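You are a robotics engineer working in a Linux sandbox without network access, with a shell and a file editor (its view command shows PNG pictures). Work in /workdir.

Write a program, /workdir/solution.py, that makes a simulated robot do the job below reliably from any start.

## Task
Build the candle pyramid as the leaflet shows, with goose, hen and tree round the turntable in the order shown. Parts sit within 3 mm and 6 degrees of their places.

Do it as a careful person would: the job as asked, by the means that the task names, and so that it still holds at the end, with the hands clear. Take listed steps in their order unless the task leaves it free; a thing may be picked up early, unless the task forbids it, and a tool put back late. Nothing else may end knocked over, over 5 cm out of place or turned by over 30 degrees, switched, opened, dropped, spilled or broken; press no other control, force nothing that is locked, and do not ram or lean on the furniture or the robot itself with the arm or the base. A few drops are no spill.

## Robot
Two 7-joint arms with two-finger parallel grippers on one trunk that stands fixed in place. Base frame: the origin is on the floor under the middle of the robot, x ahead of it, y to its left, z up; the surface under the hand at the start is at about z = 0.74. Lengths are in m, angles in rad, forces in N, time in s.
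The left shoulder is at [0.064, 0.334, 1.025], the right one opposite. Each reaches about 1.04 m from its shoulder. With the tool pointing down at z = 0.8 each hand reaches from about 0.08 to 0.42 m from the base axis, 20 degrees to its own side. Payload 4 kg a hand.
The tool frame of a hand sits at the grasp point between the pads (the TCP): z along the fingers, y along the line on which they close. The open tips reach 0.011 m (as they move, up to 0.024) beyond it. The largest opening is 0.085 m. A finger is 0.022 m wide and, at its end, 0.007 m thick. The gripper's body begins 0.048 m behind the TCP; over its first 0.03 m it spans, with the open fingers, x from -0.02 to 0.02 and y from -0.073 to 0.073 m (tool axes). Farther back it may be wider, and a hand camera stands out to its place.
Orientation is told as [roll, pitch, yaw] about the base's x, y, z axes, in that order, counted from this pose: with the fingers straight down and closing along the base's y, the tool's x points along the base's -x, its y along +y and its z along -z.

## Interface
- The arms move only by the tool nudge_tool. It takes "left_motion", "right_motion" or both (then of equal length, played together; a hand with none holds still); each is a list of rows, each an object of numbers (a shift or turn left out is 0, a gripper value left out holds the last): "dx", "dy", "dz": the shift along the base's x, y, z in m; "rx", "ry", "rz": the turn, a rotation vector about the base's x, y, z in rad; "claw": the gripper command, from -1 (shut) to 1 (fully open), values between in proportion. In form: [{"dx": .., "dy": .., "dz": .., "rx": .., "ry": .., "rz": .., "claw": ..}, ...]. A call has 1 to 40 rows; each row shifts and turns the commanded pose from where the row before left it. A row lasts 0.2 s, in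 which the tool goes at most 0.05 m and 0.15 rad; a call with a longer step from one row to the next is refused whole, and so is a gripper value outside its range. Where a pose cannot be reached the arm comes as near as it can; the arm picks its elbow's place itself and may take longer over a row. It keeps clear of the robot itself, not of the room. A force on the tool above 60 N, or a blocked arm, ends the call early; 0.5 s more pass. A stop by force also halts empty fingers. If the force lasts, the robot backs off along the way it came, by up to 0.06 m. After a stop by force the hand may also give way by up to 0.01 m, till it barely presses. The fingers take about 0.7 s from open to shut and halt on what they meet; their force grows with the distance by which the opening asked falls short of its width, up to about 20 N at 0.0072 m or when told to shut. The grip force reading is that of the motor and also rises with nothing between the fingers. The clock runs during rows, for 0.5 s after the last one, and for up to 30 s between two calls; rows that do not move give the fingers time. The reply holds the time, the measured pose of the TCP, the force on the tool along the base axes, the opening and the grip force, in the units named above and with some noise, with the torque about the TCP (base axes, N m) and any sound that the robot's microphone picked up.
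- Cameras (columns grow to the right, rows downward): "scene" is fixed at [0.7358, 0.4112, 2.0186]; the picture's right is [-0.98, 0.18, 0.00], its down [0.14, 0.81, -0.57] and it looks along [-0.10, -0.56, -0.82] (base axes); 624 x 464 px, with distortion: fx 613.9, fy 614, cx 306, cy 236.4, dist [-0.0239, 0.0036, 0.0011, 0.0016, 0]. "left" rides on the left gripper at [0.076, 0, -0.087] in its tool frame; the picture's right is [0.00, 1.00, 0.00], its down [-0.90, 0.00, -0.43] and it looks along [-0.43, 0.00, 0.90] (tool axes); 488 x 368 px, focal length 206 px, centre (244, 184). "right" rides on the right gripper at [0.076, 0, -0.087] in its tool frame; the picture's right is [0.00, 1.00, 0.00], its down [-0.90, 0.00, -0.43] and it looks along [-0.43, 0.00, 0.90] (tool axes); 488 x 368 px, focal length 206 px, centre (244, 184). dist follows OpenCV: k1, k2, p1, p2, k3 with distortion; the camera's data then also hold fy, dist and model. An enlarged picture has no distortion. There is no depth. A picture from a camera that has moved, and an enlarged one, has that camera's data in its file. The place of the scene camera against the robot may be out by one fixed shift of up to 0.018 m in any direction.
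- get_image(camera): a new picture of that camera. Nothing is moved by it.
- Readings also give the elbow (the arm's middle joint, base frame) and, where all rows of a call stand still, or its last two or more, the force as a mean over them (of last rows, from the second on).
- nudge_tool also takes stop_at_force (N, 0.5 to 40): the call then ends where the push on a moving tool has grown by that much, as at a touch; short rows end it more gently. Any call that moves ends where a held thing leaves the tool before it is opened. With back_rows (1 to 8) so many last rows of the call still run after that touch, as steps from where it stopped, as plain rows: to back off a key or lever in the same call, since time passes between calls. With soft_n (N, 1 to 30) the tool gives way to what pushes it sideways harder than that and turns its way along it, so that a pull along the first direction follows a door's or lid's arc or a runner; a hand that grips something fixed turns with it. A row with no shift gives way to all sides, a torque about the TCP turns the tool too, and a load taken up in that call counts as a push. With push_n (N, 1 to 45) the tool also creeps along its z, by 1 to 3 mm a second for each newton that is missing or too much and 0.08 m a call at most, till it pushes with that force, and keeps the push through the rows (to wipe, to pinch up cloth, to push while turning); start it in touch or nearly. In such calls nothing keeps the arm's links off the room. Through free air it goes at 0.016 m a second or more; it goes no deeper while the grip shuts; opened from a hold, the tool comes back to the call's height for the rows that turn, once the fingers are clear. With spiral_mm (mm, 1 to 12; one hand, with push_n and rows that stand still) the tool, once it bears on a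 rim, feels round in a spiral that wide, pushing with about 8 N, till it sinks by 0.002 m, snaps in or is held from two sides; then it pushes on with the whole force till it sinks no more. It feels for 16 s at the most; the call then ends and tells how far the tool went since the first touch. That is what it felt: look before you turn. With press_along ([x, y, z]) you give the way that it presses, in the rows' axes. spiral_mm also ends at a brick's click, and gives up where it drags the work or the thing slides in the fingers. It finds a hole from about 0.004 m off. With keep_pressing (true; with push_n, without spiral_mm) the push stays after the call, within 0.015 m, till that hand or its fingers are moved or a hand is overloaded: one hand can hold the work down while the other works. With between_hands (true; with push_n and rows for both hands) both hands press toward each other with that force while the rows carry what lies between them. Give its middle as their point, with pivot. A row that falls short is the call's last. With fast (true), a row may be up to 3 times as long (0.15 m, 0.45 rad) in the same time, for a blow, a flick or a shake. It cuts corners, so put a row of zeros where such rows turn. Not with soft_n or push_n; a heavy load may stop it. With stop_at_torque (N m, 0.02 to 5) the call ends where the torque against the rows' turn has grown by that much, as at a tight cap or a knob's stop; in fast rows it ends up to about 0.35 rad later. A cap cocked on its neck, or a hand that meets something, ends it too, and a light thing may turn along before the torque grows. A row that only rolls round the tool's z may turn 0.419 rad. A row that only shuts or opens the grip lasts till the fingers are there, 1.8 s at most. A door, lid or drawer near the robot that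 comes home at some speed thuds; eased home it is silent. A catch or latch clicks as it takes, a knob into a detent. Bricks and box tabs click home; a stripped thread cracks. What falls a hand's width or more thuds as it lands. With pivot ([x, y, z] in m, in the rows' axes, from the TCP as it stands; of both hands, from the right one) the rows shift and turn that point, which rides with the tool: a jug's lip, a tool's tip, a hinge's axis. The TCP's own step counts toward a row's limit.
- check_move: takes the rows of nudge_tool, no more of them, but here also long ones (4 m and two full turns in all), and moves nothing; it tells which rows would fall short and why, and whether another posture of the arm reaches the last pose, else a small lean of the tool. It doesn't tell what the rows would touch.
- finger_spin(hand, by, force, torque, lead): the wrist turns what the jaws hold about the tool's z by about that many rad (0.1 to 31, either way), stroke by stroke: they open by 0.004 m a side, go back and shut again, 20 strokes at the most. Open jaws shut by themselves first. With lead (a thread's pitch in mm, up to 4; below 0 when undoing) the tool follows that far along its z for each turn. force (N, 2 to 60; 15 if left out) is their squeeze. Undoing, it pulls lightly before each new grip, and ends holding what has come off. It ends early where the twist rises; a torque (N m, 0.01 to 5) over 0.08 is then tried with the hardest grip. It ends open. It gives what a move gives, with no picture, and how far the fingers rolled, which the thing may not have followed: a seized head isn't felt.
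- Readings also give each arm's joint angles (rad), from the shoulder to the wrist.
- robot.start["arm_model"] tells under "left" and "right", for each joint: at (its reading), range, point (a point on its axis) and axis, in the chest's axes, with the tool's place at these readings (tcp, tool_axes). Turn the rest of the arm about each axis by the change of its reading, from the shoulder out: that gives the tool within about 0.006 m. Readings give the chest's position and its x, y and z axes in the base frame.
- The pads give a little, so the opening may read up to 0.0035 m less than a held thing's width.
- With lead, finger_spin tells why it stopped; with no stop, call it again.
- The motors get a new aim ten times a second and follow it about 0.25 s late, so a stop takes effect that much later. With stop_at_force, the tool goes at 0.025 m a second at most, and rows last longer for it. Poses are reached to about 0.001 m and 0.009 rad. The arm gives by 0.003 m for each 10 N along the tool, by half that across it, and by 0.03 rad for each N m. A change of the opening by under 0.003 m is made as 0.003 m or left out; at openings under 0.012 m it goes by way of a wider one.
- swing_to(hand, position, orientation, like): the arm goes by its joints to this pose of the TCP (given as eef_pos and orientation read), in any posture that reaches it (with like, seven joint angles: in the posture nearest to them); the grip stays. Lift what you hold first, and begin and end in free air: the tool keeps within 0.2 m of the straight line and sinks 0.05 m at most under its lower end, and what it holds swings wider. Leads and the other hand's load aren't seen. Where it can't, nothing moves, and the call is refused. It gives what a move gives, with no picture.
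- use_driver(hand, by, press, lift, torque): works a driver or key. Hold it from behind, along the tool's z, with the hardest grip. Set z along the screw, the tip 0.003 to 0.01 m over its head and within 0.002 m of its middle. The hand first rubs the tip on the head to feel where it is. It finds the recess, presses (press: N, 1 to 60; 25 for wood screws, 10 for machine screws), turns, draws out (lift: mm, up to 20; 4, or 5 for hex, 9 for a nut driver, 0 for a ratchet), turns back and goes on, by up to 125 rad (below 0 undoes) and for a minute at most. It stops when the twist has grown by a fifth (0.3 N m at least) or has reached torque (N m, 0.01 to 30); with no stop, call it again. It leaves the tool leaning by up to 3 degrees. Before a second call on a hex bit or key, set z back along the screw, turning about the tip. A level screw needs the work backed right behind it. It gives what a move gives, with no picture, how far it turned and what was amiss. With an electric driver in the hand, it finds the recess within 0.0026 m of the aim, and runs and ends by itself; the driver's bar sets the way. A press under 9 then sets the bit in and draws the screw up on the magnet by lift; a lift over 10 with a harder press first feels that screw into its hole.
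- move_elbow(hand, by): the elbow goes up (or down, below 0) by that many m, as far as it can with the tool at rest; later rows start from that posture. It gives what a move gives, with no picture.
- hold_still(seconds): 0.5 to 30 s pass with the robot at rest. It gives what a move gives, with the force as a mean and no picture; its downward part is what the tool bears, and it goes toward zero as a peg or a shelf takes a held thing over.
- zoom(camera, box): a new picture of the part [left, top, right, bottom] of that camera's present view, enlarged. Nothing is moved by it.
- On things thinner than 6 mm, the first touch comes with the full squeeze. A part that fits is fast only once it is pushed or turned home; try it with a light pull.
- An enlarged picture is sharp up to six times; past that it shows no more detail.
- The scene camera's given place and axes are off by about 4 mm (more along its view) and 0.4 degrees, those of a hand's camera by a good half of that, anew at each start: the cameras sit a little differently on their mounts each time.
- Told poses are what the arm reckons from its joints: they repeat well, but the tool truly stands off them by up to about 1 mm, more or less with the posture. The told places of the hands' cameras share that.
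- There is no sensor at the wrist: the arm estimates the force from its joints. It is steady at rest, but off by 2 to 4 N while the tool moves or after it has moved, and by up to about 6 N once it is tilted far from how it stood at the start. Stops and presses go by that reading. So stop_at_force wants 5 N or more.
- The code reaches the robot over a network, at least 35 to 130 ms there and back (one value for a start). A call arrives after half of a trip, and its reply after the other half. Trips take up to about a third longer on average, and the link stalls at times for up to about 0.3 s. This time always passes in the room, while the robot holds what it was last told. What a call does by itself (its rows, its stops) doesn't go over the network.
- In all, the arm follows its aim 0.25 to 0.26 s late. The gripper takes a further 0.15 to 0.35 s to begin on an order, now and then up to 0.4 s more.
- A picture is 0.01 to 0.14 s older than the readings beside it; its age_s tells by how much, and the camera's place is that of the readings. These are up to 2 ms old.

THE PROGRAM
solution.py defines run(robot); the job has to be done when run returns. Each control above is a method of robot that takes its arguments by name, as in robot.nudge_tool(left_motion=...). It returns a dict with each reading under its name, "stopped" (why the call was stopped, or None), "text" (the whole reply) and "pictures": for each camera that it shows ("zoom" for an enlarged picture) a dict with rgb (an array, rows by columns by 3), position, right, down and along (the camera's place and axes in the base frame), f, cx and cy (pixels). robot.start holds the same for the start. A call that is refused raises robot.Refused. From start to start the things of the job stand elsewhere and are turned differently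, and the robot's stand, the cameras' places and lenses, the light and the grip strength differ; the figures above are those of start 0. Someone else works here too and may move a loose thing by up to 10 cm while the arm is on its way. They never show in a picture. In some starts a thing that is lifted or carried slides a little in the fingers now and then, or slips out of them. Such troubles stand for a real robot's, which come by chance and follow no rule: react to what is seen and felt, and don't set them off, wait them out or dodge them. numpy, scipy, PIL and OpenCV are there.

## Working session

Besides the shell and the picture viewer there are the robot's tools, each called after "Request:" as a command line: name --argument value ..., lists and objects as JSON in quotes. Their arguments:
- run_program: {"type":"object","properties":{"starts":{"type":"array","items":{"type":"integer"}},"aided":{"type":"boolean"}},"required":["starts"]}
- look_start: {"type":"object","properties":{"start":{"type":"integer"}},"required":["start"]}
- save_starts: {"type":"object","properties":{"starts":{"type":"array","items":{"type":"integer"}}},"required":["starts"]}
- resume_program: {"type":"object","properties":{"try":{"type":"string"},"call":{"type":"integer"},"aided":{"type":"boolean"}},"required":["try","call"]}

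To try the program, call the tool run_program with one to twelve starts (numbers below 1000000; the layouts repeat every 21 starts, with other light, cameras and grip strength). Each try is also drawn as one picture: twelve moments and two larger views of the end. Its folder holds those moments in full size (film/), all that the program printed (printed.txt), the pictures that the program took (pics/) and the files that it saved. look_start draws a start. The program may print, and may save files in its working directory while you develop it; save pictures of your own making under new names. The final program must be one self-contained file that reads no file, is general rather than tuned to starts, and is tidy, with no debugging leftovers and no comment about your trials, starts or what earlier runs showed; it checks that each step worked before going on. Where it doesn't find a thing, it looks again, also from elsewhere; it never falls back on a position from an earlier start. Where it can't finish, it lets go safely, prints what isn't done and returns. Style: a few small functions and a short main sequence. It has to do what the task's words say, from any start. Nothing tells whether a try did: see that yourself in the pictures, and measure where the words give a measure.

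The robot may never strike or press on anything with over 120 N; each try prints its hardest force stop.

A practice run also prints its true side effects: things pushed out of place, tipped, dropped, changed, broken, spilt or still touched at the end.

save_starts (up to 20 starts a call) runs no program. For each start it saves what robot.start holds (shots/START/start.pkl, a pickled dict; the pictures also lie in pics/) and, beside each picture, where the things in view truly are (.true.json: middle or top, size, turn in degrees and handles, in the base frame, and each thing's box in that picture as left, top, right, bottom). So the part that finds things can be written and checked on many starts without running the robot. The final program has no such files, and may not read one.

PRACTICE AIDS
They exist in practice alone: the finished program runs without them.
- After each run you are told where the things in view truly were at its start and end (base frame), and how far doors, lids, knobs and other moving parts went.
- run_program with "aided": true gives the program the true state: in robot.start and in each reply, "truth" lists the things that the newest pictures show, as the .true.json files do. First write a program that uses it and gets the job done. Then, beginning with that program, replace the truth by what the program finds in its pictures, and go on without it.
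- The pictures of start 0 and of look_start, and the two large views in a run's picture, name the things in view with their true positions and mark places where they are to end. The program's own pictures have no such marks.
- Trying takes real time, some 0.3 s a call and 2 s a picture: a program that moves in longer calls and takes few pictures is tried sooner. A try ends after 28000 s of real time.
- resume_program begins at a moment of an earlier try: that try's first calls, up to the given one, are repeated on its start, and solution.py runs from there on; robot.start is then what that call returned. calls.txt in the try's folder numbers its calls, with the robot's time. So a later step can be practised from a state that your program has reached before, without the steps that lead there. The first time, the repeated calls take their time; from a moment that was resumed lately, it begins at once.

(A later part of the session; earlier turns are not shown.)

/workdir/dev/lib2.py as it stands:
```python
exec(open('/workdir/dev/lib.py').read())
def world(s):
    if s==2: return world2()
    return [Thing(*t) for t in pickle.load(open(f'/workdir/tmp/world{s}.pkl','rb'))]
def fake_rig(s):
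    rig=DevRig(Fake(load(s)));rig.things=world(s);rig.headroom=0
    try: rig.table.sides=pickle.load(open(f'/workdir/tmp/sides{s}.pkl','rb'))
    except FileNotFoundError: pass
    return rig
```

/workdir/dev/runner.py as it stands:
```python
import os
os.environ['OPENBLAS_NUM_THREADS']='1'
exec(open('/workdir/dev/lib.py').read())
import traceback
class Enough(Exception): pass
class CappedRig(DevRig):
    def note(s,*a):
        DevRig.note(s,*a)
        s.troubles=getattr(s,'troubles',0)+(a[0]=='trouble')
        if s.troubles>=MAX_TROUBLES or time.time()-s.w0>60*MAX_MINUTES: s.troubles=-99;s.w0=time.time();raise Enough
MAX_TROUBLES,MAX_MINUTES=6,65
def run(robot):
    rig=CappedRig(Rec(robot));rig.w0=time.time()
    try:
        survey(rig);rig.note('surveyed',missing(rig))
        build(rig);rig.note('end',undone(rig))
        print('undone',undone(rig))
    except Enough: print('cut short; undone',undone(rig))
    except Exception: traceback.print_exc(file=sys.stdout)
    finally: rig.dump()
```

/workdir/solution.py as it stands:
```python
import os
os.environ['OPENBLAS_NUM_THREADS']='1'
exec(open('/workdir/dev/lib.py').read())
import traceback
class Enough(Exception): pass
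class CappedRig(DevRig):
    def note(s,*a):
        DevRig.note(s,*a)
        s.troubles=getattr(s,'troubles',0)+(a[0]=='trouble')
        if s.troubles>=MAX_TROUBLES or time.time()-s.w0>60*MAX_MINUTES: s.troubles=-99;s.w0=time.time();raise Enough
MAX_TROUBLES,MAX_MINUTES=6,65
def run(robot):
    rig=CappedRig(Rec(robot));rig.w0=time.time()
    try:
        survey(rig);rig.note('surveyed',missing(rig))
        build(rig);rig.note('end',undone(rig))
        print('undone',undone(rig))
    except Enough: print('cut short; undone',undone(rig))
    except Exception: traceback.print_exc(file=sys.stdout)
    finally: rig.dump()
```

```bash
cd /workdir; cat src/j_rig.py src/k_task.py
```

```text
# ---------------------------------------------------------------- moving and looking

class Trouble(Exception):
    """A step did not go as planned."""


class Refusal(Trouble):
    """A move was not begun."""


class Rig:
    """The robot, and the things known to be round it."""

    def __init__(self, robot):
        self.robot, self.table, self.things = robot, Table(), []
        self.headroom, self.leads, self.part = 0.0, [], None
        self.arms = [Arm(robot.start, side) for side in ("left", "right")]
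        self.scene = Camera("scene", 12 * MM, 0.5 * DEG)
        self.lenses = {name: dict(picture) for name, picture in robot.start["pictures"].items()}

    def call(self, control, **arguments):
        try:
            reply = getattr(self.robot, control)(**arguments)
        except self.robot.Refused as refusal:
            raise Refusal(f"{control} was refused: {refusal}") from None
        for arm in self.arms:
            if f"{arm.side}_eef_pos" in reply:
                arm.read(reply)
        for arm in self.arms:
            if (thing := arm.held) and (arm.opening < SHUT or "left the tool" in (reply.get("stopped") or "")):
                arm.aim = arm.T
                arm.read(self.robot.nudge_tool(**{f"{arm.side}_motion": [{"claw": -1}]}))
                if arm.opening < SHUT:
                    arm.held = None
                    if not self.other(arm).held:
                        self.forget(thing)
                        raise Trouble(f"the {thing.kind} slipped out of the {arm.side} hand")
        return reply

    def forget(self, thing):
        """Give up the belief in a thing's pose, and in what stood on it; its place is where to look first."""
        for rider in self.riders(thing):
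            self.forget(rider)
        self.things.remove(thing)
        self.leads.append(np.r_[thing.T[:2, 3], self.table.height + 0.02])

    def riders(self, anchor):
        return [thing for thing in self.things if thing.seat and thing.seat.anchor is anchor]

    def place(self, thing, T):
        """Believe a thing to be at T, with all that stands on it."""
        for rider in self.riders(thing):
            self.place(rider, T @ inv(thing.T) @ rider.T)
        thing.T = T
        for arm in self.arms:
            if arm.held is thing:
                arm.grip = inv(arm.T) @ T

    def holder(self):
        return next((arm for arm in self.arms if arm.held), None)

    def other(self, arm):
        return self.arms[arm is self.arms[0]]

    def clouds(self, without=()):
        return [apply(t.T, t.shape.skin[:, :3]) for t in self.things if t not in without]

    def body(self, arm):
        """The arm as it is now, among everything else as it is now."""
        space = Space(self.table.height + self.headroom, self.clouds([arm.held]) + [self.other(arm).cloud()])
        if arm.held:
            return Body(arm, space, load=apply(arm.grip, arm.held.shape.skin[:, :3]), table=self.table)
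        return Body(arm, space)

    def swing(self, arm, path):
        for start, goal in zip([arm.q] + path, path):
            self.stride(arm, start, goal)

    def stride(self, arm, start, goal):
        """Go from one posture to another, in swings that the robot accepts and that keep the tool near a straight line."""
        tools = arm.forward(np.linspace(start, goal, 21))[0]
        way, T = tools[:, :3, 3], tools[-1]
        angles = Rotation.from_matrix(T[:3, :3] @ TOOL_DOWN).as_euler("xyz")
        try:
            if norm(way - np.linspace(way[0], way[-1], 21)).max() > 0.15 or way[:, 2].min() < way[[0, -1], 2].min() - 0.03:
                raise Refusal("the way bends too much")
            stopped = self.call("swing_to", hand=arm.side, position=T[:3, 3].tolist(), orientation=angles.tolist(),
                                like=goal.tolist())["stopped"]
            arm.aim = arm.T if stopped else T
        except Refusal as refusal:
            self.note("refused", str(refusal)[:60])
            if abs(goal - start).max() > 0.25:
                self.stride(arm, start, (start + goal) / 2)
                return self.stride(arm, (start + goal) / 2, goal)
            stopped = self.slide(arm, T, pace=0.02)
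        if stopped:
            raise Trouble(f"the {arm.side} arm was stopped on its way: {stopped}")

    def slide(self, arm, *goals, opening=None, pace=0.03, **options):
        """Move the tool through these poses in straight lines; returns why it was stopped, if it was."""
        rows, poses = [], (arm.aim,) + goals
        for start, goal in zip(poses, goals):
            step = gap(start, goal)
            count = int(max(norm(step[:3]) / pace, norm(step[3:]) / (4 * pace))) + 1
            rows += [dict(zip(("dx", "dy", "dz", "rx", "ry", "rz"), (step / count).tolist())) for _ in range(count)]
        if opening is not None:
            rows = rows or [{}]
            rows[0]["claw"] = float(np.clip(2 * opening / FULL_OPENING - 1, -1, 1))
        for first in range(0, len(rows), 40):
            stopped = self.call("nudge_tool", **{f"{arm.side}_motion": rows[first:first + 40]}, **options)["stopped"]
            if stopped:
                break
        if not stopped and norm(gap(arm.T, poses[-1])[:3]) > 5 * MM:
            stopped = "it fell short"
        arm.aim = arm.T if stopped else poses[-1]
        return stopped

    def frame(self, arm):
        """The whole view that a hand's camera (or, with no arm, the scene's) has now, without its picture."""
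        camera = arm.camera if arm else self.scene
        view = View(self.lenses[camera.name], camera)
        view.told = arm.T @ HAND_CAMERA if arm else view.told
        return view

    def snap(self, arm, points=None):
        """A picture from a hand's camera or the scene's, enlarged to frame these points."""
        whole = self.frame(arm)
        low, high = np.zeros(2), whole.size.astype(float)
        if points is not None:
            pixels = np.clip(whole.project(points)[0], 0, whole.size)
            half = whole.size / 2 * np.clip((np.ptp(pixels, axis=0) / whole.size).max(), 1 / 6, 1)
            middle = np.clip((pixels.min(0) + pixels.max(0)) / 2, half, whole.size - half)
            low, high = middle - half, middle + half
        reply = self.call("zoom", camera=whole.camera.name, box=np.r_[low, high].round(1).tolist())
        return View(reply["pictures"]["zoom"], whole.camera, body_of(self.arms), points is not None)

    def pictures(self, thing, points, arms):
        """Pictures of these points by the scene's camera and those arms' that have some of a thing in sight."""
        marks, views = apply(thing.T, probes_of(thing.kind)[0][0][:40]), []
        for arm in (*arms, None):
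            whole, others = self.frame(arm), [t for t in self.things if t is not thing]
            seen = whole.shows(whole.project(marks)[0]) & in_sight(whole.T[:3, 3], marks, others, body_of(self.arms))
            views += [self.snap(arm, points)] if seen.mean() > 0.15 else []
        return views

    def evidence(self, views):
        return Evidence(views, self.things, self.table)

    def note(self, *_):
        pass

    def in_the_way(self, arm, cloud):
        return Body(arm, Space(-1, [cloud])).gap(arm.q[None], ARMS_ROOM + MM)[0] < ARMS_ROOM

    def go(self, arm, goal, onward=(), meeting=False):
        """Swing an arm to a posture; unless they are meeting, the other arm makes way for that and the onward ones."""
        other, taken = self.other(arm), np.vstack([arm.cloud(q) for q in (goal, *onward)])
        path = None if not meeting and self.in_the_way(other, taken) else self.body(arm).path(arm.q, goal)
        if not path and not meeting:
            self.park(other, taken)
            path = self.body(arm).path(arm.q, goal)
        if not path:
            raise Trouble(f"no way was found for the {arm.side} arm")
        self.swing(arm, path)

    def travel(self, arm, tools, costs=0.0, taken=None):
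        """Take the tool to the best of these poses that is clear of the taken space; False if it can get to none."""
        body = self.body(arm)
        q, cost = arm.postures(tools)
        cost = cost + np.reshape(costs, (-1, 1)) + 0.4 * abs(q - arm.q).max(-1)
        order = np.argsort(cost, axis=None)[:min(2400, np.isfinite(cost).sum())]
        kept = Body(arm, Space(-1, [self.other(arm).cloud() if taken is None else taken]))
        tries = 0
        for batch in np.array_split(order, len(order) // 24 + 1) if len(order) else ():
            goals, ok = arm.follow(q.reshape(-1, 7)[batch], tools[batch // q.shape[1]])
            ok &= (body.room(goals) > TRAVEL_ROOM) & (kept.gap(goals, ARMS_ROOM + MM) > ARMS_ROOM)
            if ok.any():
                if path := body.path(arm.q, goals[ok][0]):
                    self.swing(arm, path)
                    return True
                if (tries := tries + 1) > 3:
                    break
        return False

    def park(self, arm, taken=None):
        """Take an arm to where it hides little from the scene's camera: back and up, or with a load over the table."""
        places = arm.shoulder + polar(0.36, np.sign(arm.shoulder[1]) * np.arange(-20, 81, 20), 0.03)
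        if arm.held:
            places = self.table.cells(arm.shoulder, 0.9, 0.1, [0.2])
            places = places[self.table.margin(places) > 0.1]
        turns = pose(turn=np.outer((0, -0.6), Y))[:, None] @ yawed(np.arange(0, 360, 30) * DEG)
        tools = pose(places[:, None, None], axes=turns[..., :3, :3] @ TOOL_DOWN).reshape(-1, 4, 4)
        eye, along = (np.array(self.lenses["scene"][key]) for key in ("position", "along"))
        ways = unit((self.things[0].T[:3, 3] - eye) if self.things else along)
        aside = np.arccos(unit(tools[:, :3, 3] - 0.15 * tools[:, :3, 2] - eye) @ ways)
        self.travel(arm, tools, 8 * np.maximum(0.55 - aside, 0), taken)

    def meeting(self, giver, tool, width):
        """Postures in which the giver holds its part out and the other hand stands off a grasp of it."""
        taker, rng = self.other(giver), CHANCE
        ground = np.array([t.T[:3, 3] for t in self.things if t is not giver.held and t.kind != "leaflet"])
        places = (rng.dirichlet([1, 1, 1], 4000)[..., None] * rng.choice(ground, (4000, 3))).sum(1)
        places[:, 2] = self.table.height + rng.uniform(0.1, 0.36, len(places))
        parts = pose(places, axes=Rotation.random(len(places), rng).as_matrix())
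        tools = [parts @ inv(giver.grip), parts @ tool]
        options = [arm.postures(T) for arm, T in zip((giver, taker), tools)]
        costs = [cost + 0.2 * abs(q - arm.q).max(-1) for arm, (q, cost) in zip((giver, taker), options)]
        total = costs[0].min(1) + costs[1].min(1) + 4 * (places[:, 2] - self.table.height)
        total += 20 * np.maximum(0.14 - self.table.margin(places), 0)
        space = Space(self.table.height, self.clouds([giver.held]))
        load = apply(giver.grip, giver.held.shape.skin[:, :3])
        bodies = Body(giver, space, load=load), Body(taker, space, width + GRIP_PLAY)
        for i in np.argsort(total)[:min(300, np.isfinite(total).sum())]:
            found = [arm.follow(q[i, cost[i].argmin()], backed(T[i], (0, 1)))
                     for arm, (q, _), cost, T in zip((giver, taker), options, costs, tools)]
            if all(ok.all() and body.room(q).min() > TRAVEL_ROOM for body, (q, ok) in zip(bodies, found)):
                (a, radii), (b, _) = (arm.balls(q[:1])[:2] for arm, (q, _) in zip((giver, taker), found))
                if (norm(a[0, :18, None] - b[0]) - radii[:18, None] - radii).min() > 0.03:
                    return found[0][0][0], found[1][0]
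        raise Trouble(f"no place was found to pass the {giver.held.kind} from hand to hand")


def viewpoints(target, distance, ways, raised=15):
    """Tool poses whose camera sees the target from these directions, a little above the picture's middle."""
    ways = unit(np.atleast_2d(ways))
    across = unit(np.cross(Z, ways) + 1e-6 * Y)
    eyes = pose(target + distance * ways, axes=np.stack([across, np.cross(across, ways), -ways], -1))
    rolls = yawed(np.arange(0, 360, 30) * DEG) @ pose(turn=-raised * DEG * X) @ inv(HAND_CAMERA)
    return (eyes[:, None] @ rolls).reshape(-1, 4, 4)


def bearing(azimuth, elevation):
    return polar(np.cos(np.multiply(elevation, DEG)), azimuth, np.sin(np.multiply(elevation, DEG)))


# ---------------------------------------------------------------- seats

FIGURES = ("goose", "hen", "tree")
STEPS = ("turntable",) + FIGURES + ("column", "yoke", "candle", "hub", "vane")
ROTORS = {"turntable": 3, "hub": 6}     # how many times a full turn of each repeats its looks

# How far a part goes into (or over) what takes it, and how many turns about its z are as good.
FITS = {"turntable": (14, 24), "goose": (4, 1), "hen": (4, 1), "tree": (4, 24), "column": (12, 24), "yoke": (47, 3),
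        "candle": (16, 24), "hub": (16, 24), "vane": (19, 1)}
VANE_SAG = pose((0.7 * MM, 0, 1.1 * MM), 3.4 * DEG * Y)     # a vane's own weight tips it within its hole's play


class Seat:
    """A place for a part of some kind on another thing."""

    def __init__(self, kind, anchor, at, yaw=0):
        self.kind, self.anchor, self.local = kind, anchor, pose(np.multiply(at, MM), Z * yaw * DEG)
        self.depth, self.repeats = FITS[kind][0] * MM, FITS[kind][1]

    def poses(self):
        return self.anchor.T @ self.local @ yawed(np.arange(self.repeats) * 2 * np.pi / self.repeats)

    def nearest(self, T, height=0.0):
        """The pose at this height over the seat that is turned most like T."""
        R = (inv(self.anchor.T @ self.local) @ T)[:3, :3]
        yaw, step = np.arctan2(R[1, 0] - R[0, 1], R[0, 0] + R[1, 1]), 2 * np.pi / self.repeats
        return self.anchor.T @ self.local @ pose(height * Z, Z * (yaw if self.repeats > 6 else step * round(yaw / step)))

    def error(self, T):
        """Shift and turn of a part at T from the seat, in the seat's axes."""
        return gap(np.eye(4), inv(self.nearest(T)) @ T)

    def rest(self, T):
        """Where a part that is put in at T comes to rest."""
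        return self.nearest(T) @ (VANE_SAG if self.kind == "vane" else np.eye(4))

    def takes(self, thing, doubt=1.0):
        return within(gap(self.rest(thing.T), thing.T), 2.8 * doubt, 5 * doubt)

    def grips(self, thing):
        """Whether a part has gone in far enough to stay there."""
        error = self.error(thing.T)
        return within(error * [1, 1, 0, 1, 1, 1], 6, 20) and -0.005 < error[2] < 0.6 * min(self.depth, 0.012)


def within(step, mm, degrees):
    return norm(step[:3]) < mm * MM and norm(step[3:]) < degrees * DEG


def all_of(rig, kind):
    return [thing for thing in rig.things if thing.kind == kind]


def free_seats(rig, kind):
    """The seats that the next part of this kind may take."""
    anchors = all_of(rig, "hub" if kind == "vane" else "turntable" if kind in FIGURES + ("hub",) else "base")
    if kind in FIGURES:
        rings = THIRDS
        for other in rig.things:
< truncated lines 297-412 >
...= unit(eye - middle)
        seen = in_sight(eye, points[normals @ way > 0.1], things, body).mean()
        return 4 * (1 - seen) + 3 * (way @ sight) ** 2 + 3 * norm(eye - middle) + way[2] ** 2

    ways = bearing(*grid(range(0, 360, 20), (22, 38, 55)).T)
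    eyes = [(distance, way) for distance in (0.27, 0.36, 0.48, 0.65, 0.85) for way in ways]
    tools = np.array([viewpoints(middle, *eye) for eye in eyes])
    costs = arm.postures(tools.reshape(-1, 4, 4))[1].min(1).reshape(len(eyes), -1)
    costs = np.array([cost(middle + distance * way) if np.isfinite(c).any() else np.inf
                      for (distance, way), c in zip(eyes, costs)])
    camera = arm.T @ HAND_CAMERA
    x, y, z = apply(inv(camera), middle[None])[0]
    framed = abs(x) < 0.8 * z and -0.65 * z < y < 0.15 * z
    if not framed or cost(camera[:3, 3]) > costs.min() + 1.2 or rig.in_the_way(arm, taken):
        rig.travel(arm, tools.reshape(-1, 4, 4), np.repeat(costs, tools.shape[1]), taken)


# ---------------------------------------------------------------- handling the parts

def lift_of(thing):
    """How a part is first moved: out of a socket along its axis, else straight up."""
    return 0.035 * (thing.T[:3, 2] if thing.T[2, 2] > np.cos(6 * DEG) else Z)


def in_place(rig, thing, arms):
    """Look at a thing before it is gripped; False if it has shifted so far that the grasp needs planning anew."""
    before = thing.T
    if not locate(rig, thing, rig.pictures(thing, outline(thing, 1.5), arms)):
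        if not rig.holder():
            rig.forget(thing)
        raise Trouble(f"the {thing.kind} is not where it was")
    return within(gap(before, thing.T), 4, 6)


def close_on(rig, arm, thing, width, tool):
    """From a stand-off, move in to a grasp (given in the part's frame) and shut the fingers on the right width."""
    goal = thing.T @ tool
    stopped = (rig.slide(arm, *backed(goal, (0.8, 0.45)))
               or rig.slide(arm, goal, pace=0.005, stop_at_force=10) or rig.slide(arm, opening=0))
    rig.note("closed", stopped, arm.opening, width, arm.force)
    arm.width = width
    if stopped or not -min(3.5 * MM, 0.6 * width) < arm.opening - width < 2.5 * MM:
        let_go(rig, arm)
        raise Trouble(f"the {arm.side} hand did not get its hold on the {thing.kind}")
    arm.held, arm.grip = thing, inv(arm.T) @ thing.T


def let_go(rig, arm):
    arm.held = None
    rig.slide(arm, opening=max(arm.width + GRIP_PLAY, arm.opening + 4 * MM))
    rig.slide(arm, *backed(arm.aim, [0.3]), pace=0.01)
    rig.slide(arm, *backed(arm.aim, [0.7]))


def release(rig, arm, seat):
    """Leave a part in its seat, and count it as placed unless the pictures show otherwise."""
    thing = arm.held
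    let_go(rig, arm)
    thing.seat, thing.T = seat, seat.rest(thing.T)
    measure(rig, thing, seat)
    if not seat.takes(thing):
        thing.seat, thing.failures = None, thing.failures + 1


def pick(rig, arm, thing, width, tool, postures):
    """Take a part up. One that sits well in a seat is left; a vane stuck in the hub would lift it, and is pressed home."""
    tool, rig.part = inv(thing.T) @ tool, thing
    rig.slide(arm, opening=width + GRIP_PLAY)
    rig.go(arm, postures[1], postures[::2])
    if not in_place(rig, thing, [arm]):
        return
    if seat := next((seat for seat in free_seats(rig, thing.kind) if seat.grips(thing)), None):
        measure(rig, thing, seat)
        if seat.takes(thing):
            thing.seat = seat
            return
    close_on(rig, arm, thing, width, tool)
    if seat and thing.kind == "vane":
        rig.slide(arm, seat.nearest(thing.T) @ inv(arm.grip), pace=0.002, stop_at_force=10)
        release(rig, arm, seat)
    elif rig.slide(arm, pose(lift_of(thing)) @ arm.aim, pace=0.005, stop_at_force=20):
        let_go(rig, arm)
        raise Trouble(f"the {thing.kind} would not come up")


def hand_over(rig, giver, width, tool):
    taker, thing = rig.other(giver), giver.held
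    giving, taking = rig.meeting(giver, tool, width)
    rig.slide(taker, opening=width + GRIP_PLAY)
    rig.go(giver, giving)
    rig.go(taker, taking[1], meeting=True)
    if in_place(rig, thing, rig.arms):
        close_on(rig, taker, thing, width, tool)
        let_go(rig, giver)


def insert(rig, arm, seat):
    """Line a held part up by the pictures and lower it home; if it catches, try a little to either side."""
    thing, height = arm.held, seat.depth
    over = lambda z: seat.nearest(thing.T, z) @ inv(arm.grip)
    unseen = unit((rig.other(arm).T @ HAND_CAMERA - thing.T)[:3, 3] * [1, 1, 0])
    for aside in pose(np.outer((0, 0, 1.5, -1.5), unseen * MM)):
        for _ in range(3):
            rig.slide(arm, over(height + 3 * MM), pace=0.005, stop_at_force=8)
            measure(rig, thing, seat)
            rig.note("aim", seat.error(arm.aim @ arm.grip))
            if within(seat.error(arm.aim @ arm.grip) * [1, 1, 0, 1, 1, 1], 0.6, 1.5):
                break
        way = [aside @ over(height + 1.5 * MM), aside @ over(height - 3 * MM), over(-0.5 * MM)]
        stopped = rig.slide(arm, *way, pace=0.002, stop_at_force=6)
        rig.note("down", bool(stopped), seat.error(thing.T), arm.force)
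        if (height := min(measure(rig, thing, seat)[2], seat.depth)) < 2.2 * MM:
            return
    raise Trouble(f"the {thing.kind} would not go in")


def put(rig, arm, seat, tool, postures):
    """Bring a held part to its seat, unless it proves to sit so far askew in the hand that a new plan is needed."""
    thing = arm.held
    watch(rig, arm, postures, seat)
    rig.go(arm, postures[2])
    watch(rig, arm, postures, seat)
    measure(rig, thing, seat)
    try:
        if within(gap(tool, seat.nearest(thing.T) @ inv(arm.grip)), 4, 6):
            insert(rig, arm, seat)
    finally:
        if arm.held and seat.grips(thing):
            release(rig, arm, seat)
        elif arm.held and (rise := seat.depth + HOVER - seat.error(thing.T)[2]) > 0.01:
            rig.slide(arm, pose(rise * seat.anchor.T[:3, 2]) @ arm.aim, pace=0.01)


def spin(rig, rotor, angle):
    """Take the turntable or the hub by its middle and turn it, by this angle or as much of it as an arm can."""
    tools, widths, costs, turns = grasps_of(rotor.kind)
    tools, riders = rotor.T @ turns @ tools[:, None], rig.riders(rotor)
    near = rig.clouds([t for t in rig.things if t in riders + [rotor] or norm(gap(rotor.T, t.T)[:2]) > 0.1])
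    for part in np.unique(np.minimum(abs(angle), np.array([25, 45, 65, 100]) * DEG))[::-1]:
        arc = about(rotor.T, np.linspace(0, np.sign(angle) * part, int(part / (12 * DEG)) + 2))
        space = Space(rig.table.height, rig.clouds([rotor]) + [apply(inv(T), c) for T in arc[1:] for c in near])
        options = []
        for arm in [arm for arm in rig.arms if not arm.held]:
            ends = arm.postures((arc[-1] @ tools).reshape(-1, 4, 4))[1].min(1).reshape(tools.shape[:2])
            access = Access(arm, space, tools, widths, 0.003 * Z, ends + costs[:, None])
            while (k := access.cheapest()) is not None:
                m, tool, postures = access.best(k)
                if (way := arm.sweep(postures[0], np.vstack([arc @ tool, backed(arc[-1] @ tool, [1])]))) is not None:
                    options.append((access.cost[k, m], arm, widths[k], inv(rotor.T) @ tool, postures[1], way))
                    break
                access.cost[k, m] = np.inf
        if options:
            return turn_rotor(rig, rotor, arc, *min(options, key=lambda option: option[0])[1:])
    raise Trouble(f"no way was found to spin the {rotor.kind}")


def turn_rotor(rig, rotor, arc, arm, width, tool, start, way):
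    rig.slide(arm, opening=width + GRIP_PLAY)
    rig.go(arm, start, way)
    close_on(rig, arm, rotor, width, tool)
    before, held, arm.held = rotor.T, arm.aim, None
    rig.slide(arm, *(arc[1:] @ held), pace=0.012)
    rig.place(rotor, before @ yawed(gap(held, arm.aim)[5]))
    let_go(rig, arm)
    views = rig.pictures(rotor, rotor.T[:3, 3] + 0.12 * BALL, [arm])
    follow_spin(rig, rotor, views)
    rig.note("spin", rotor, views, gap(before, rotor.T))


def set_down(rig, arm):
    """Lay what an arm holds on a free patch of the table, the way up in which it rests if the arm can."""
    thing, coming = arm.held, [apply(t.T, t.shape.skin[:, :3]) for t in pyramid(rig)]
    space = Space(rig.table.height, rig.clouds([thing]) + coming)
    cells = rig.table.cells(arm.shoulder, 0.9, 0.04, [0.02])
    room = np.minimum(space.tree.query(cells)[0], rig.table.margin(cells) - 0.04)
    cells = cells[np.argsort(-np.minimum(room, 0.03 + thing.shape.radius) + 0.01 * norm(cells - arm.shoulder))[:40]]
    ups = unit(np.vstack([RESTS[thing.kind], -arm.grip[2, :3], thing.T[2, :3]]))
    rests = pose(turn=unit(np.cross(ups, Z)) * np.arccos(ups[:, 2:])) @ pose(-thing.shape.middle)
    rests[:, 2, 3] -= apply(rests, thing.shape.hull)[..., 2].min(1) + 0.017
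    tools = (pose(cells)[:, None, None] @ yawed(np.arange(0, 360, 30) * DEG)[:, None] @ rests) @ inv(arm.grip)
    costs = np.broadcast_to(2.0 * (np.arange(len(ups)) >= len(ups) - 2), tools.shape[:3]).ravel()
    access = Access(arm, space, tools.reshape(1, -1, 4, 4), [arm.width], 0.04 * Z, costs)
    if access.cheapest() is None:
        raise Trouble(f"no place was found to lay the {thing.kind} down")
    _, tool, postures = access.best(0)
    rig.go(arm, postures[2], postures[:2])
    rig.slide(arm, pose(-3 * MM * Z) @ tool, pace=0.005, stop_at_force=6)
    thing.failures, thing.cramped = thing.failures + 1, False
    let_go(rig, arm)


# ---------------------------------------------------------------- planning a part's way

def handicap(rig, thing):
    """What it counts against taking a part now that it has failed before or that others lie on it."""
    others = Space(-1, [np.zeros((1, 3))] + rig.clouds([t for t in rig.things if t is thing or t.kind not in FITS or t.seat]))
    lifted = apply(pose(np.outer((0.2, 0.5, 1), lift_of(thing))) @ thing.T, thing.shape.skin[:, :3])
    return 0.7 * thing.failures + 6 * (others.clearance(lifted, limit=0.003).min() < 1.5 * MM)


def fetch(rig, parts, clouds=None):
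    """The action that picks one of these parts up in any way at all (among other things than now, if given), or None."""
    (tools, widths, costs, turns), options = grasps_of(parts[0].kind, True), []
    for part, arm in itertools.product(parts, rig.arms):
        noise = 0.5 * part.failures * CHANCE.random(len(costs))
        access = Access(arm, Space(rig.table.height, clouds or rig.clouds([part])), part.T @ turns @ tools[:, None], widths,
                        lift_of(part), (costs + noise)[:, None] + handicap(rig, part))
        if (k := access.cheapest()) is not None:
            options.append((access.cost[k].min(), functools.partial(pick, rig, arm, part, widths[k], *access.best(k)[1:])))
    rig.note("plan", parts[0].kind, min([100 + o[0] for o in options], default=999), "any", None, widths[:1], 0)
    return min(options, key=lambda option: option[0], default=(0, None))[1]


def hemmed_in(rig, part):
    """Whether no hand will get at a loose part once the pyramid has grown as far as its step."""
    if part.cramped is None:
        early = STEPS[:STEPS.index(part.kind) + (part.kind == "vane")]
        things = [t for t in rig.things if t.kind not in early and t.kind != part.kind]
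        things += [t for t in pyramid(rig) if t.kind in early]
        grown = [apply(t.T, t.shape.skin[:, :3] + 3 * MM * bool(t.seat) * t.shape.skin[:, 3:6]) for t in things]
        part.cramped = bool(early) and not fetch(rig, [part], grown)
    return part.cramped


def plan(rig, kind):
    """The next action on the cheapest way of bringing a part of this kind to a free seat, or None."""
    holder, seats = rig.holder(), free_seats(rig, kind)
    parts = [holder.held] if holder else [thing for thing in all_of(rig, kind) if not thing.seat]
    if not seats or not parts:
        return None
    tools, widths, costs, turns = grasps_of(kind)
    failures = min(3, max(part.failures for part in parts))
    costs = costs + 0.5 * failures * CHANCE.random(len(costs))
    rooms = np.full(len(tools), GRIP_ROOM)
    if holder:
        tools, widths = np.vstack([tools, [inv(holder.grip)]]), np.r_[widths, holder.width]
        costs, rooms = np.r_[costs, 0], np.r_[rooms, GRIP_ROOM / 2]
    anchor, places = seats[0].anchor, np.vstack([seat.poses() for seat in seats])
    carried = [part for part in parts if holder or norm(gap(anchor.T, part.T)[:2]) < 0.12]
    spins = np.r_[0, np.arange(-180, 180, 20) + 10 * CHANCE.random() + 5] * DEG
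    spins = spins[:len(spins) if anchor.kind in ROTORS and kind != "hub" else 1]

    @functools.cache
    def space(*without, angle=0.0):
        turning = [anchor] + rig.riders(anchor)
        turned = [apply(about(anchor.T, angle) @ t.T, t.shape.skin[:, :3]) for t in turning]
        return Space(rig.table.height, rig.clouds(list(without) + turning) + turned)

    @functools.cache
    def first(arm):
        if holder:
            return Holding(len(tools))
        return Choice([Access(arm, space(part), part.T @ turns @ tools[:, None], widths, lift_of(part), handicap(rig, part))
                       for part in parts])

    @functools.cache
    def last(arm, count):
        return Choice([Access(arm, space(*carried, angle=a), about(anchor.T, a) @ places @ tools[:, None], widths,
                              anchor.T[:3, 2] * (seats[0].depth + HOVER), bool(a) * (SPIN_COST + 0.25 * abs(a)), rooms)
                       for a in spins[:count]])

    exchange, best = functools.cache(lambda: Exchange(tools, widths, turns)), (np.inf,)
    for count in sorted({1, len(spins)}):
        for passes, arm in itertools.product(range(3 if failures else 2), [holder] if holder else rig.arms):
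            end, extra = rig.other(arm) if passes % 2 else arm, passes * PASS_COST
            if best[0] > extra + (count > 1) * (np.inf if holder and np.isfinite(best[0]) else SPIN_COST):
                cost, chain = cheapest_chain(first(arm), last(end, count), costs, exchange() if passes else None, passes)
                best = min(best, (cost + extra, arm, last(end, count), chain), key=lambda b: b[0])
    if np.isinf(best[0]):
        return functools.partial(set_down, rig, holder) if holder else fetch(rig, parts)
    cost, arm, ending, chain = best
    turn, index, *goal = ending.best(chain[-1])
    rig.note("plan", kind, cost, arm.side, chain, widths[chain], spins[turn] / DEG)
    if turn:
        return functools.partial(spin, rig, anchor, spins[turn])
    if not holder:
        n, _, *start = first(arm).best(chain[0])
        return functools.partial(pick, rig, arm, parts[n], widths[chain[0]], *start)
    if len(chain) > 1:
        taker = exchange().takers[chain[1], exchange().cost[chain[0], chain[1]].argmin()]
        return functools.partial(hand_over, rig, arm, widths[chain[1]], taker)
    return functools.partial(put, rig, arm, seats[index // seats[0].repeats], *goal)
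```

```bash
cd /workdir; cat src/l_survey.py src/m_main.py; export OPENBLAS_NUM_THREADS=1; timeout 500 python3 dev/f1.py "[5]"
```

```text
# ---------------------------------------------------------------- the survey

KIT = {"stand": 1, "rack": 1, "yoke": 1, "turntable": 1, "hub": 1, "tree": 1, "hen": 1, "goose": 1, "block": 1,
       "tripod": 1, "column": 3, "candle": 3, "vane": 6}

# Where the holders keep their parts: kind of holder, kinds of part, poses in the holder's frame.
SLOTS = {"stand": (("column", "candle"), pose(grid((-30, 30), (-55, 0, 55), [14.2]) * MM)),
         "rack": (("vane",), pose(grid([0], np.arange(-2.5, 3) * 55, [33.6]) * MM, -3.2 * DEG * X))}


def missing(rig):
    return [kind for kind, count in KIT.items() if len(all_of(rig, kind)) < count]


def look_from(rig, arm, target, side, elevation=58, distance=0.46):
    """Point a hand's camera at a place, from so many degrees to one side of its shoulder; False if it cannot."""
    azimuth = np.arctan2(*(arm.shoulder - target)[1::-1]) / DEG + side
    options = grid((0, -20, 20, -40, 40), (0, -12, 12, -24), (0, 0.08, 0.18))
    tools = [viewpoints(target, distance + c, bearing(azimuth + a, min(elevation + b, 85))) for a, b, c in options]
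    return rig.travel(arm, np.vstack(tools), np.repeat(abs(options) @ [0.02, 0.03, 5], len(tools[0])))


def inspect(rig, places, sides=(40, -40)):
    """Enlarged pictures of these places: by the nearer free hand from either side, then by the scene's camera."""
    views, free = [], [arm for arm in rig.arms if not arm.held]
    for arm in free:
        mine = [place for place in places if min(free, key=lambda a: norm(a.shoulder - place)) is arm]
        mine = sorted(mine, key=lambda place: abs(place[1])) or [min(places, key=lambda p: norm(arm.shoulder - p))]
        for place, side in zip(mine + mine[-1:], itertools.cycle(sides)):
            if look_from(rig, arm, place, side):
                views += [rig.snap(arm, p + 0.17 * BALL * [1, 1, 0.5]) for p in places if norm(p - place) < 0.3]
        rig.park(arm)
    return views + [rig.snap(None, place + 0.17 * BALL) for place in places]


def patches(points, radius, strays=0):
    """The middles of patches of this radius that cover the points but for so many strays, the fullest first."""
    found = []
    while len(points) > strays:
        patch = max(cKDTree(points).query_ball_point(points, radius), key=len)
        found.append((points[patch].min(0) + points[patch].max(0)) / 2)
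        points = np.delete(points, patch, 0)
    return found


def spots(rig, views):
    """The middles of the patches of table in which something of the kit's colours is still unexplained."""
    cells, evidence = rig.table.cells(rig.things[0].T[:3, 3], 0.8, 0.006, [0.012]), rig.evidence(views)
    votes = np.max([evidence.at(cells, colour) for colour in (WOOD, RED, GREEN)], 0)
    return patches(cells[votes > min(0.35, 0.7 * votes.max())], 0.15, 2)[:8]


def fill_slots(rig, holder, views):
    """Add the parts that are seen standing in a holder."""
    kinds, slots = SLOTS[holder.kind]
    evidence = rig.evidence(views)
    for T in holder.T @ slots:
        wanted = [kind for kind in kinds if kind in missing(rig)]
        if wanted and all(norm(gap(T, other.T)[:3]) > 8 * MM for other in rig.things):
            thing = max((judge(kind, [T], evidence) for kind in wanted), key=lambda t: t.score)
            rig.note("slot", thing, thing.score, gap(T, thing.T))
            if thing.match > SURE and norm(gap(T, thing.T)[:3]) < 4 * MM:
                rig.things.append(thing)


def likeness(rig, thing, views):
    """How far the pictures bear a thing out: by its edges and, as figures are much alike in those, by its colours."""
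    colours = Evidence(views, [], rig.table).score(thing.kind, thing.T[None])[0] if thing.kind in FIGURES else 0
    return match(thing, views, rig.things, 0.7 * MM)[0] + min(colours, 0.1)


def fill_seats(rig, views):
    """Add the missing parts that are seen to sit in their seats."""
    for kind in STEPS:
        while rig.part and kind in missing(rig) and (seats := free_seats(rig, kind)):
            seen = [(judge(kind, [seat.rest(seat.poses()[0])], rig.evidence(views)), seat) for seat in seats]
            worth = [likeness(rig, t, views_of(t, views)) * within(seat.error(t.T), 12, 20) for t, seat in seen]
            thing, seat = seen[np.argmax(worth)]
            rig.note("seat", thing, worth, seat.error(thing.T))
            if max(worth) < SURE + 0.05:
                break
            if likeness(rig, Thing(kind, seat.rest(thing.T)), views_of(thing, views)) > max(worth) - 0.1:
                thing.T = seat.rest(thing.T)
            thing.seat = seat if seat.takes(thing, 1.4) else None
            rig.things.append(thing)


def take_stock(rig, views, centre, radius):
    """Add the missing things that the pictures show beyond doubt; holders also serve to correct the cameras."""
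    def add(kind, sure):
        thing = find(kind, rig.evidence(views), centre, radius)
        rig.note("found", thing, thing.score - thing.match)
        rig.things += [thing] * bool(thing.match > sure)
        return thing.match > sure

    for _ in range(2):
        if any([add(kind, SURE - 0.15) for kind in missing(rig) if kind in SLOTS]):
            flat = rig.things[:1] + [thing for thing in rig.things if thing.kind in SLOTS]
            best = [view for thing in flat for view in views_of(thing, [v for v in views if v.enlarged], 12)]
            for reach in (7 * MM, 4 * MM):
                fit(flat, list(dict.fromkeys(best)), [FLAT] * len(flat), rig.things, reach, calibrate=True)
            rig.note("calib", *flat, *[gap(np.eye(4), c.fix) for c in dict.fromkeys(v.camera for v in views)])
        fill_seats(rig, views)
        for holder in [thing for thing in rig.things if thing.kind in SLOTS]:
            fill_slots(rig, holder, views)
        for kind in missing(rig):
            while kind not in SLOTS and kind in missing(rig) and add(kind, SURE):
                pass


def search(rig, views, places, radius):
    """Look at these places, then wherever something is unexplained, till nothing of the kit is missing."""
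    centre, rig.headroom, rig.leads = np.mean(places, 0), HEADROOM, []
    try:
        for sides in ((40, -40), (0, 75), (-75, 20), (55, -20)):
            views = views + inspect(rig, places, sides)
            take_stock(rig, views, centre, radius + norm(places - centre).max())
            if not set(missing(rig)) - {"block", "tripod"}:
                return
            views += [rig.snap(None, apply(rig.things[0].T, 0.65 * BALL * [1, 1, 0]))]
            places, centre, radius = spots(rig, views)[:4] or places, rig.things[0].T[:3, 3], 0.5
    finally:
        rig.headroom = 0


def align_scene(base, view):
    """Shift the scene camera so that it sees the base where the hands' cameras do."""
    shifts = grid(*[np.arange(-42, 43, 1.5) * MM] * 2, [0])
    shift = shifts[edge_votes(view, pose(shifts) @ base.T, contour(base, view, count=150), 1.6).argmax()]
    view.camera.fix = inv(view.told) @ pose(-shift) @ view.T
    fit([base], [view], [np.full(6, 1e-5)], reach=3 * MM, calibrate=True)


def find_base(rig):
    """Find the pyramid's base and correct the cameras on it; returns the pictures that were taken."""
    wide = [rig.snap(arm) for arm in (None, *rig.arms)]
    for azimuth in (0, 45, -45, 80, -80):
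        centre, close = find("base", rig.evidence(wide), 0.55 * X, 0.9).T[:3, 3] + 0.02 * Z, []
        scene = rig.snap(None, centre + 0.2 * BALL)
        for arm in rig.arms:
            for side in (-45, 45):
                if look_from(rig, arm, centre, side):
                    close.append(rig.snap(arm, centre + 0.17 * BALL))
                    wide.append(rig.snap(arm))
            rig.park(arm)
        base = find("base", rig.evidence(close or wide), centre, 0.16)
        fit([base], close, [FLAT], reach=6 * MM, calibrate=True)
        rig.note("base", base, close, base.T[:3, 3])
        if base.match > SURE:
            align_scene(base, scene)
            rig.things.append(base)
            return close + [scene] + wide
        for arm in rig.arms:
            arm.camera.fix = np.eye(4)
            if look_from(rig, arm, polar(0.75, azimuth, TABLE), 0):
                wide.append(rig.snap(arm))
            rig.park(arm)
    raise Trouble("the pyramid's base was not found")


def survey(rig):
    """Find the table, the leaflet and all of the kit, keeping high above them meanwhile."""
    rig.headroom = HEADROOM
    for arm in rig.arms:
        rig.park(arm)
    views = find_base(rig)
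    wide, centre = [view for view in views if not view.enlarged], rig.things[0].T[:3, 3]
    rig.table.height = centre[2]
    rig.things.append(find_leaflet(rig.evidence(wide), centre))
    rig.table.trace(rig.evidence(wide), centre)
    search(rig, views, spots(rig, wide) or [centre], 0.3)


def belied(rig, thing, views):
    """Whether the pictures show that a thing is not where it is believed to be, nor close by."""
    views = views_of(thing, views)
    if match(thing, views, rig.things, 1.5 * MM)[1] < 0.4:
        return False
    trial = Thing(thing.kind, thing.T)
    fit([trial], views, [LOOSE], [t for t in rig.things if t is not thing], 5 * MM)
    rig.note("doubted", thing, match(thing, views, rig.things, 1.5 * MM), trial, gap(thing.T, trial.T))
    return trial.match < SURE - 0.1 or not within(gap(thing.T, trial.T), 5, 10)


def follow_base(rig):
    """Find the base again after it was shifted, and all that stands on it with it."""
    base = rig.things[0]
    views = inspect(rig, [base.T[:3, 3] + 0.02 * Z])
    others = [t for t in rig.things[1:] if not t.seat]
    found = find("base", Evidence(views, others, rig.table), base.T[:3, 3], 0.25)
    rig.note("base", found, views, gap(base.T, found.T))
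    if found.match > SURE:
        rig.place(base, min(found.T @ yawed(np.arange(3) * 120 * DEG), key=lambda T: norm(gap(base.T, T)[3:])))


def follow_rotor(rig, rotor, views):
    """Find the turntable or the hub again after it may have spun by any angle."""
    follow_spin(rig, rotor, views)
    poses, worth = rotor.T @ yawed(np.arange(ROTORS[rotor.kind]) * 2 * np.pi / ROTORS[rotor.kind]), []
    for T in poses:
        rig.place(rotor, T)
        worth.append(sum(likeness(rig, rider, views) for rider in rig.riders(rotor) if rider.kind not in ROTORS))
    rig.note("riders", rotor, worth)
    rig.place(rotor, poses[np.argmax(worth - 0.15 * (np.arange(len(poses)) > 0))])


def review(rig):
    """Check that every thing is where it is believed to be, and look for those that are not."""
    for arm in rig.arms:
        rig.park(arm)
    standing = [t for t in rig.things if t.kind != "leaflet" and all(t is not arm.held for arm in rig.arms)]
    middles = np.array([apply(t.T, t.shape.middle[None])[0] for t in standing])
    views = [rig.snap(None, place + 0.2 * BALL) for place in patches(middles, 0.13)]
    if belied(rig, rig.things[0], views):
        follow_base(rig)
    for rotor in [t for t in standing if t.kind in ROTORS and t.seat]:
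        follow_rotor(rig, rotor, views_of(rotor, views))
    for thing in standing[1:]:
        if thing in rig.things and belied(rig, thing, views):
            rig.forget(thing)
    rig.note("review", views, missing(rig))
    if rig.leads or set(missing(rig)) & set(STEPS):
        search(rig, views, patches(np.array(rig.leads or [rig.things[0].T[:3, 3]]), 0.12), 0.25)


# ---------------------------------------------------------------- the job

def undone(rig):
    """The leaflet's steps that are not done, in their order."""
    return [kind for kind in STEPS if sum(bool(thing.seat) for thing in all_of(rig, kind)) < KIT[kind]]


def advance(rig):
    """Do the next action towards the first step that is not done; parts that it would hem in are moved away first."""
    kind, holder = undone(rig)[0], rig.holder()
    if holder and (holder.held.kind != kind or holder.held.failures > 2 and CHANCE.random() < 0.5):
        return set_down(rig, holder)
    later = [] if holder else [t for t in rig.things if t.kind in undone(rig)[1:] and not t.seat and t.failures < 4]
    rescues = (fetch(rig, [part]) for part in later if hemmed_in(rig, part))
    if not (action := next(filter(None, rescues), None) or plan(rig, kind)):
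        raise Trouble(f"no way was found to bring a {kind} to its place")
    action()


def build(rig):
    """Work through the steps, looking everything over after each setback and at the end."""
    unsure, most, idle = False, 0, 0
    while idle < PATIENCE:
        try:
            if unsure or not undone(rig):
                review(rig)
                if not undone(rig):
                    return
            unsure = False
            advance(rig)
            idle += 1
        except Trouble as trouble:
            print(f"Setback: {trouble}.")
            rig.note("trouble", trouble)
            unsure, idle = True, idle + 3
            if rig.part:
                rig.part.failures += 1
        if (seated := sum(bool(thing.seat) for thing in rig.things)) > most:
            most, idle = seated, 0


def withdraw(rig):
    """Lay down whatever is still held and draw both hands back."""
    for arm in rig.arms:
        for _ in range(3):
            try:
                if arm.held:
                    set_down(rig, arm)
                rig.park(arm)
                break
            except Trouble as trouble:
                print(f"Setback: {trouble}.")


def run(robot):
    rig = Rig(robot)
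    try:
        survey(rig)
        build(rig)
    except Trouble as trouble:
        print(f"Stopped: {trouble}.")
    if undone(rig):
        withdraw(rig)
    print("Not done: " + ", ".join(undone(rig)) if undone(rig) else "The pyramid is built.")
5 cpu 95 sim 716 hemmed [] 13s vane:handr(4.4) vane:handl(4.2) vane:spinr(6.6,54d) vane:handr(4.5) vane:spinr(6.7,68d) vane:handr(4.6)
```

```bash
cd /workdir; sed -n 55,180p src/k_task.py
```

```text
def free_seats(rig, kind):
    """The seats that the next part of this kind may take."""
    anchors = all_of(rig, "hub" if kind == "vane" else "turntable" if kind in FIGURES + ("hub",) else "base")
    if kind in FIGURES:
        rings = THIRDS
        for other in rig.things:
            if other.seat and other.kind in FIGURES:
                ahead = 120 * (FIGURES.index(kind) - FIGURES.index(other.kind))
                rings = [np.arctan2(*other.seat.local[1::-1, 3]) / DEG + ahead]
        places = [(polar(RING_CIRCLE, a, 22), a + 90) for a in rings]
    else:
        places = {"turntable": [(31 * Z, 0)], "yoke": [(148.5 * Z, 0)], "hub": [(148.3 * Z, 0)],
                  "column": [(polar(SOCKET_CIRCLE, a, 31.8), 0) for a in THIRDS],
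                  "candle": [(polar(CUP_CIRCLE, a + 180, 32), 0) for a in THIRDS],
                  "vane": [(polar(HOLE_CIRCLE, a, 28.1), a) for a in SIXTHS]}[kind]
    taken = [thing.seat.local[:3, 3] for thing in all_of(rig, kind) if thing.seat]
    return [Seat(kind, anchor, at, yaw) for anchor in anchors for at, yaw in places
            if (anchor.seat or anchor.kind == "base") and all(norm(at * MM - other) > MM for other in taken)]


def pyramid(rig):
    """The parts as they will stand when all is built."""
    built = types.SimpleNamespace(things=rig.things[:1])
    for kind in STEPS:
        while seats := free_seats(built, kind):
            built.things.append(Thing(kind, seats[0].poses()[0], seats[0]))
            if kind in FIGURES:
                break
    return built.things[1:]


# ---------------------------------------------------------------- measuring

LOOSE = np.repeat([3 * MM, 4 * DEG], 3)
# How far what takes a part may be from where it is believed to be: three shifts (mm) and three turns (degrees).
PLAY = {name: np.array(spread) * np.repeat([MM, DEG], 3) for name, spread in (
    ("base", (2, 2, 1, 0.2, 0.2, 1)), ("turntable", (1.5, 1.5, 1, 0.4, 0.4, 10)),
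    ("shaft", (0.4, 0.4, 0.5, 0.1, 0.1, 0.1)), ("hub", (2, 2, 1, 2, 2, 10)))}


def outline(thing, grow=1.25):
    middle = thing.shape.middle
    return apply(thing.T, middle + grow * (thing.shape.corners - middle))


def locate(rig, thing, views):
    """Fit a thing afresh, from farther off too in case it has shifted; returns whether the pictures show it."""
    others, best = [t for t in rig.things if t is not thing], None
    for size in (0, 1, 2.5, 4):
        trial = Thing(thing.kind, thing.T)
        if size:
            shake(trial, views, others, size * LOOSE)
        fit([trial], views, [LOOSE], others)
        trial.score = trial.match - 0.02 * size - 0.02 * bool(size)
        best = trial if not best or trial.score > best.score else best
        if best.match > 0.8 - 0.15 * size:
            break
    rig.note("locate", best, views, size, gap(thing.T, best.T))
    thing.match = best.match
    if best.match > DOUBT:
        rig.place(thing, best.T)
    return best.match > DOUBT


def follow_spin(rig, rotor, views):
    """Find how far the turntable or the hub has spun, by the rims of its holes and what stands in them."""
    edges, angles = [rotor.shape.rims[:, :6]], np.linspace(-np.pi, np.pi, 81) / ROTORS[rotor.kind]
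    for rider in [t for t in rig.riders(rotor) if t.kind not in ROTORS]:
        T, sharp = inv(rotor.T) @ rider.T, rider.shape.edges[rider.shape.edges[:, 12] > 0][::8]
        edges.append(np.c_[apply(T, sharp[:, :3]), sharp[:, 3:6] @ T[:3, :3].T])
    votes = sum(edge_votes(view, rotor.T @ yawed(angles), np.vstack(edges), 1.6) for view in views)
    if views and votes.max() > 1.15 * votes[abs(angles) < 3.5 * DEG].max():
        rig.note("spun", rotor, angles[votes.argmax()] / DEG, votes.max() / votes[abs(angles) < 3.5 * DEG].max())
        rig.place(rotor, rotor.T @ yawed(angles[votes.argmax()]))


def measure(rig, thing, seat):
    """Fit a part and its anchor in the same pictures; returns the part's error from its seat."""
    anchor, points = seat.anchor, np.vstack([outline(thing), seat.nearest(thing.T)[:3, 3] + 0.05 * BALL])
    views = rig.pictures(thing, points, rig.arms)
    if anchor.kind == "turntable":
        rig.place(anchor, anchor.seat.nearest(anchor.T))
    if anchor.kind in ROTORS and thing.kind not in ROTORS:
        follow_spin(rig, anchor, views)
    if anchor.kind == "hub":
        locate(rig, anchor, views)
    if not locate(rig, thing, views):
        raise Trouble(f"the {thing.kind} is not seen where it should be")
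    trials = [Thing(t.kind, t.T) for t in (thing, anchor)]
    others = [t for t in rig.things if t not in (thing, anchor)]
    fit(trials, views, [LOOSE, PLAY["shaft" if thing.kind == "hub" else anchor.kind]], others, 2.5 * MM)
    rig.note("measure", *trials, views, gap(anchor.T, trials[1].T))
    if trials[1].mismatch > 1 - DOUBT:
        raise Trouble(f"the {anchor.kind} is not seen where it should be")
    for t, trial in zip((thing, anchor), trials):
        rig.place(t, trial.T)
    rig.note("error", thing, seat.error(thing.T))
    return seat.error(thing.T)


def near_seat(thing, seat):
    """Points and normals on a part and its anchor round the joint between them."""
    joint = seat.nearest(thing.T, seat.depth / 2)[:3, 3]
    rows = []
    for t in (thing, seat.anchor):
        skin = np.c_[apply(t.T, t.shape.skin[:, :3]), t.shape.skin[:, 3:6] @ t.T[:3, :3].T]
        skin = skin[norm(skin[:, :3] - joint) < max(0.035, 0.6 * thing.shape.radius)]
        rows.append(skin[::len(skin) // 60 + 1])
    return np.hsplit(np.vstack(rows), 2)


def watch(rig, worker, postures, seat):
    """Bring the other arm's camera to where it will see a part over its seat, from another side than the worker's."""
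    arm, tool = rig.other(worker), worker.forward(postures[:1])[0][0]
    part = Thing(worker.held.kind, pose(seat.depth * seat.anchor.T[:3, 2]) @ tool @ worker.grip)
    points, normals = near_seat(part, seat)
    middle, things = points.mean(0), [part] + [t for t in rig.things if t is not worker.held]
    sight, body = unit((tool @ HAND_CAMERA)[:3, 3] - middle), body_of([worker], postures[0])
    taken = np.vstack([worker.cloud(q) for q in postures])

    def cost(eye):
        way = unit(eye - middle)
        seen = in_sight(eye, points[normals @ way > 0.1], things, body).mean()
        return 4 * (1 - seen) + 3 * (way @ sight) ** 2 + 3 * norm(eye - middle) + way[2] ** 2
```

```bash
cd /workdir; cp dev/runner.py solution.py; export OPENBLAS_NUM_THREADS=1; (nice -n 19 python3 dev/f1.py "[0,1,3,4,6,7,8,9,10,11,12,13,14,15,16,17,18,19]" > tmp/dry.txt 2>&1 &)
```

```text
(no output)
```

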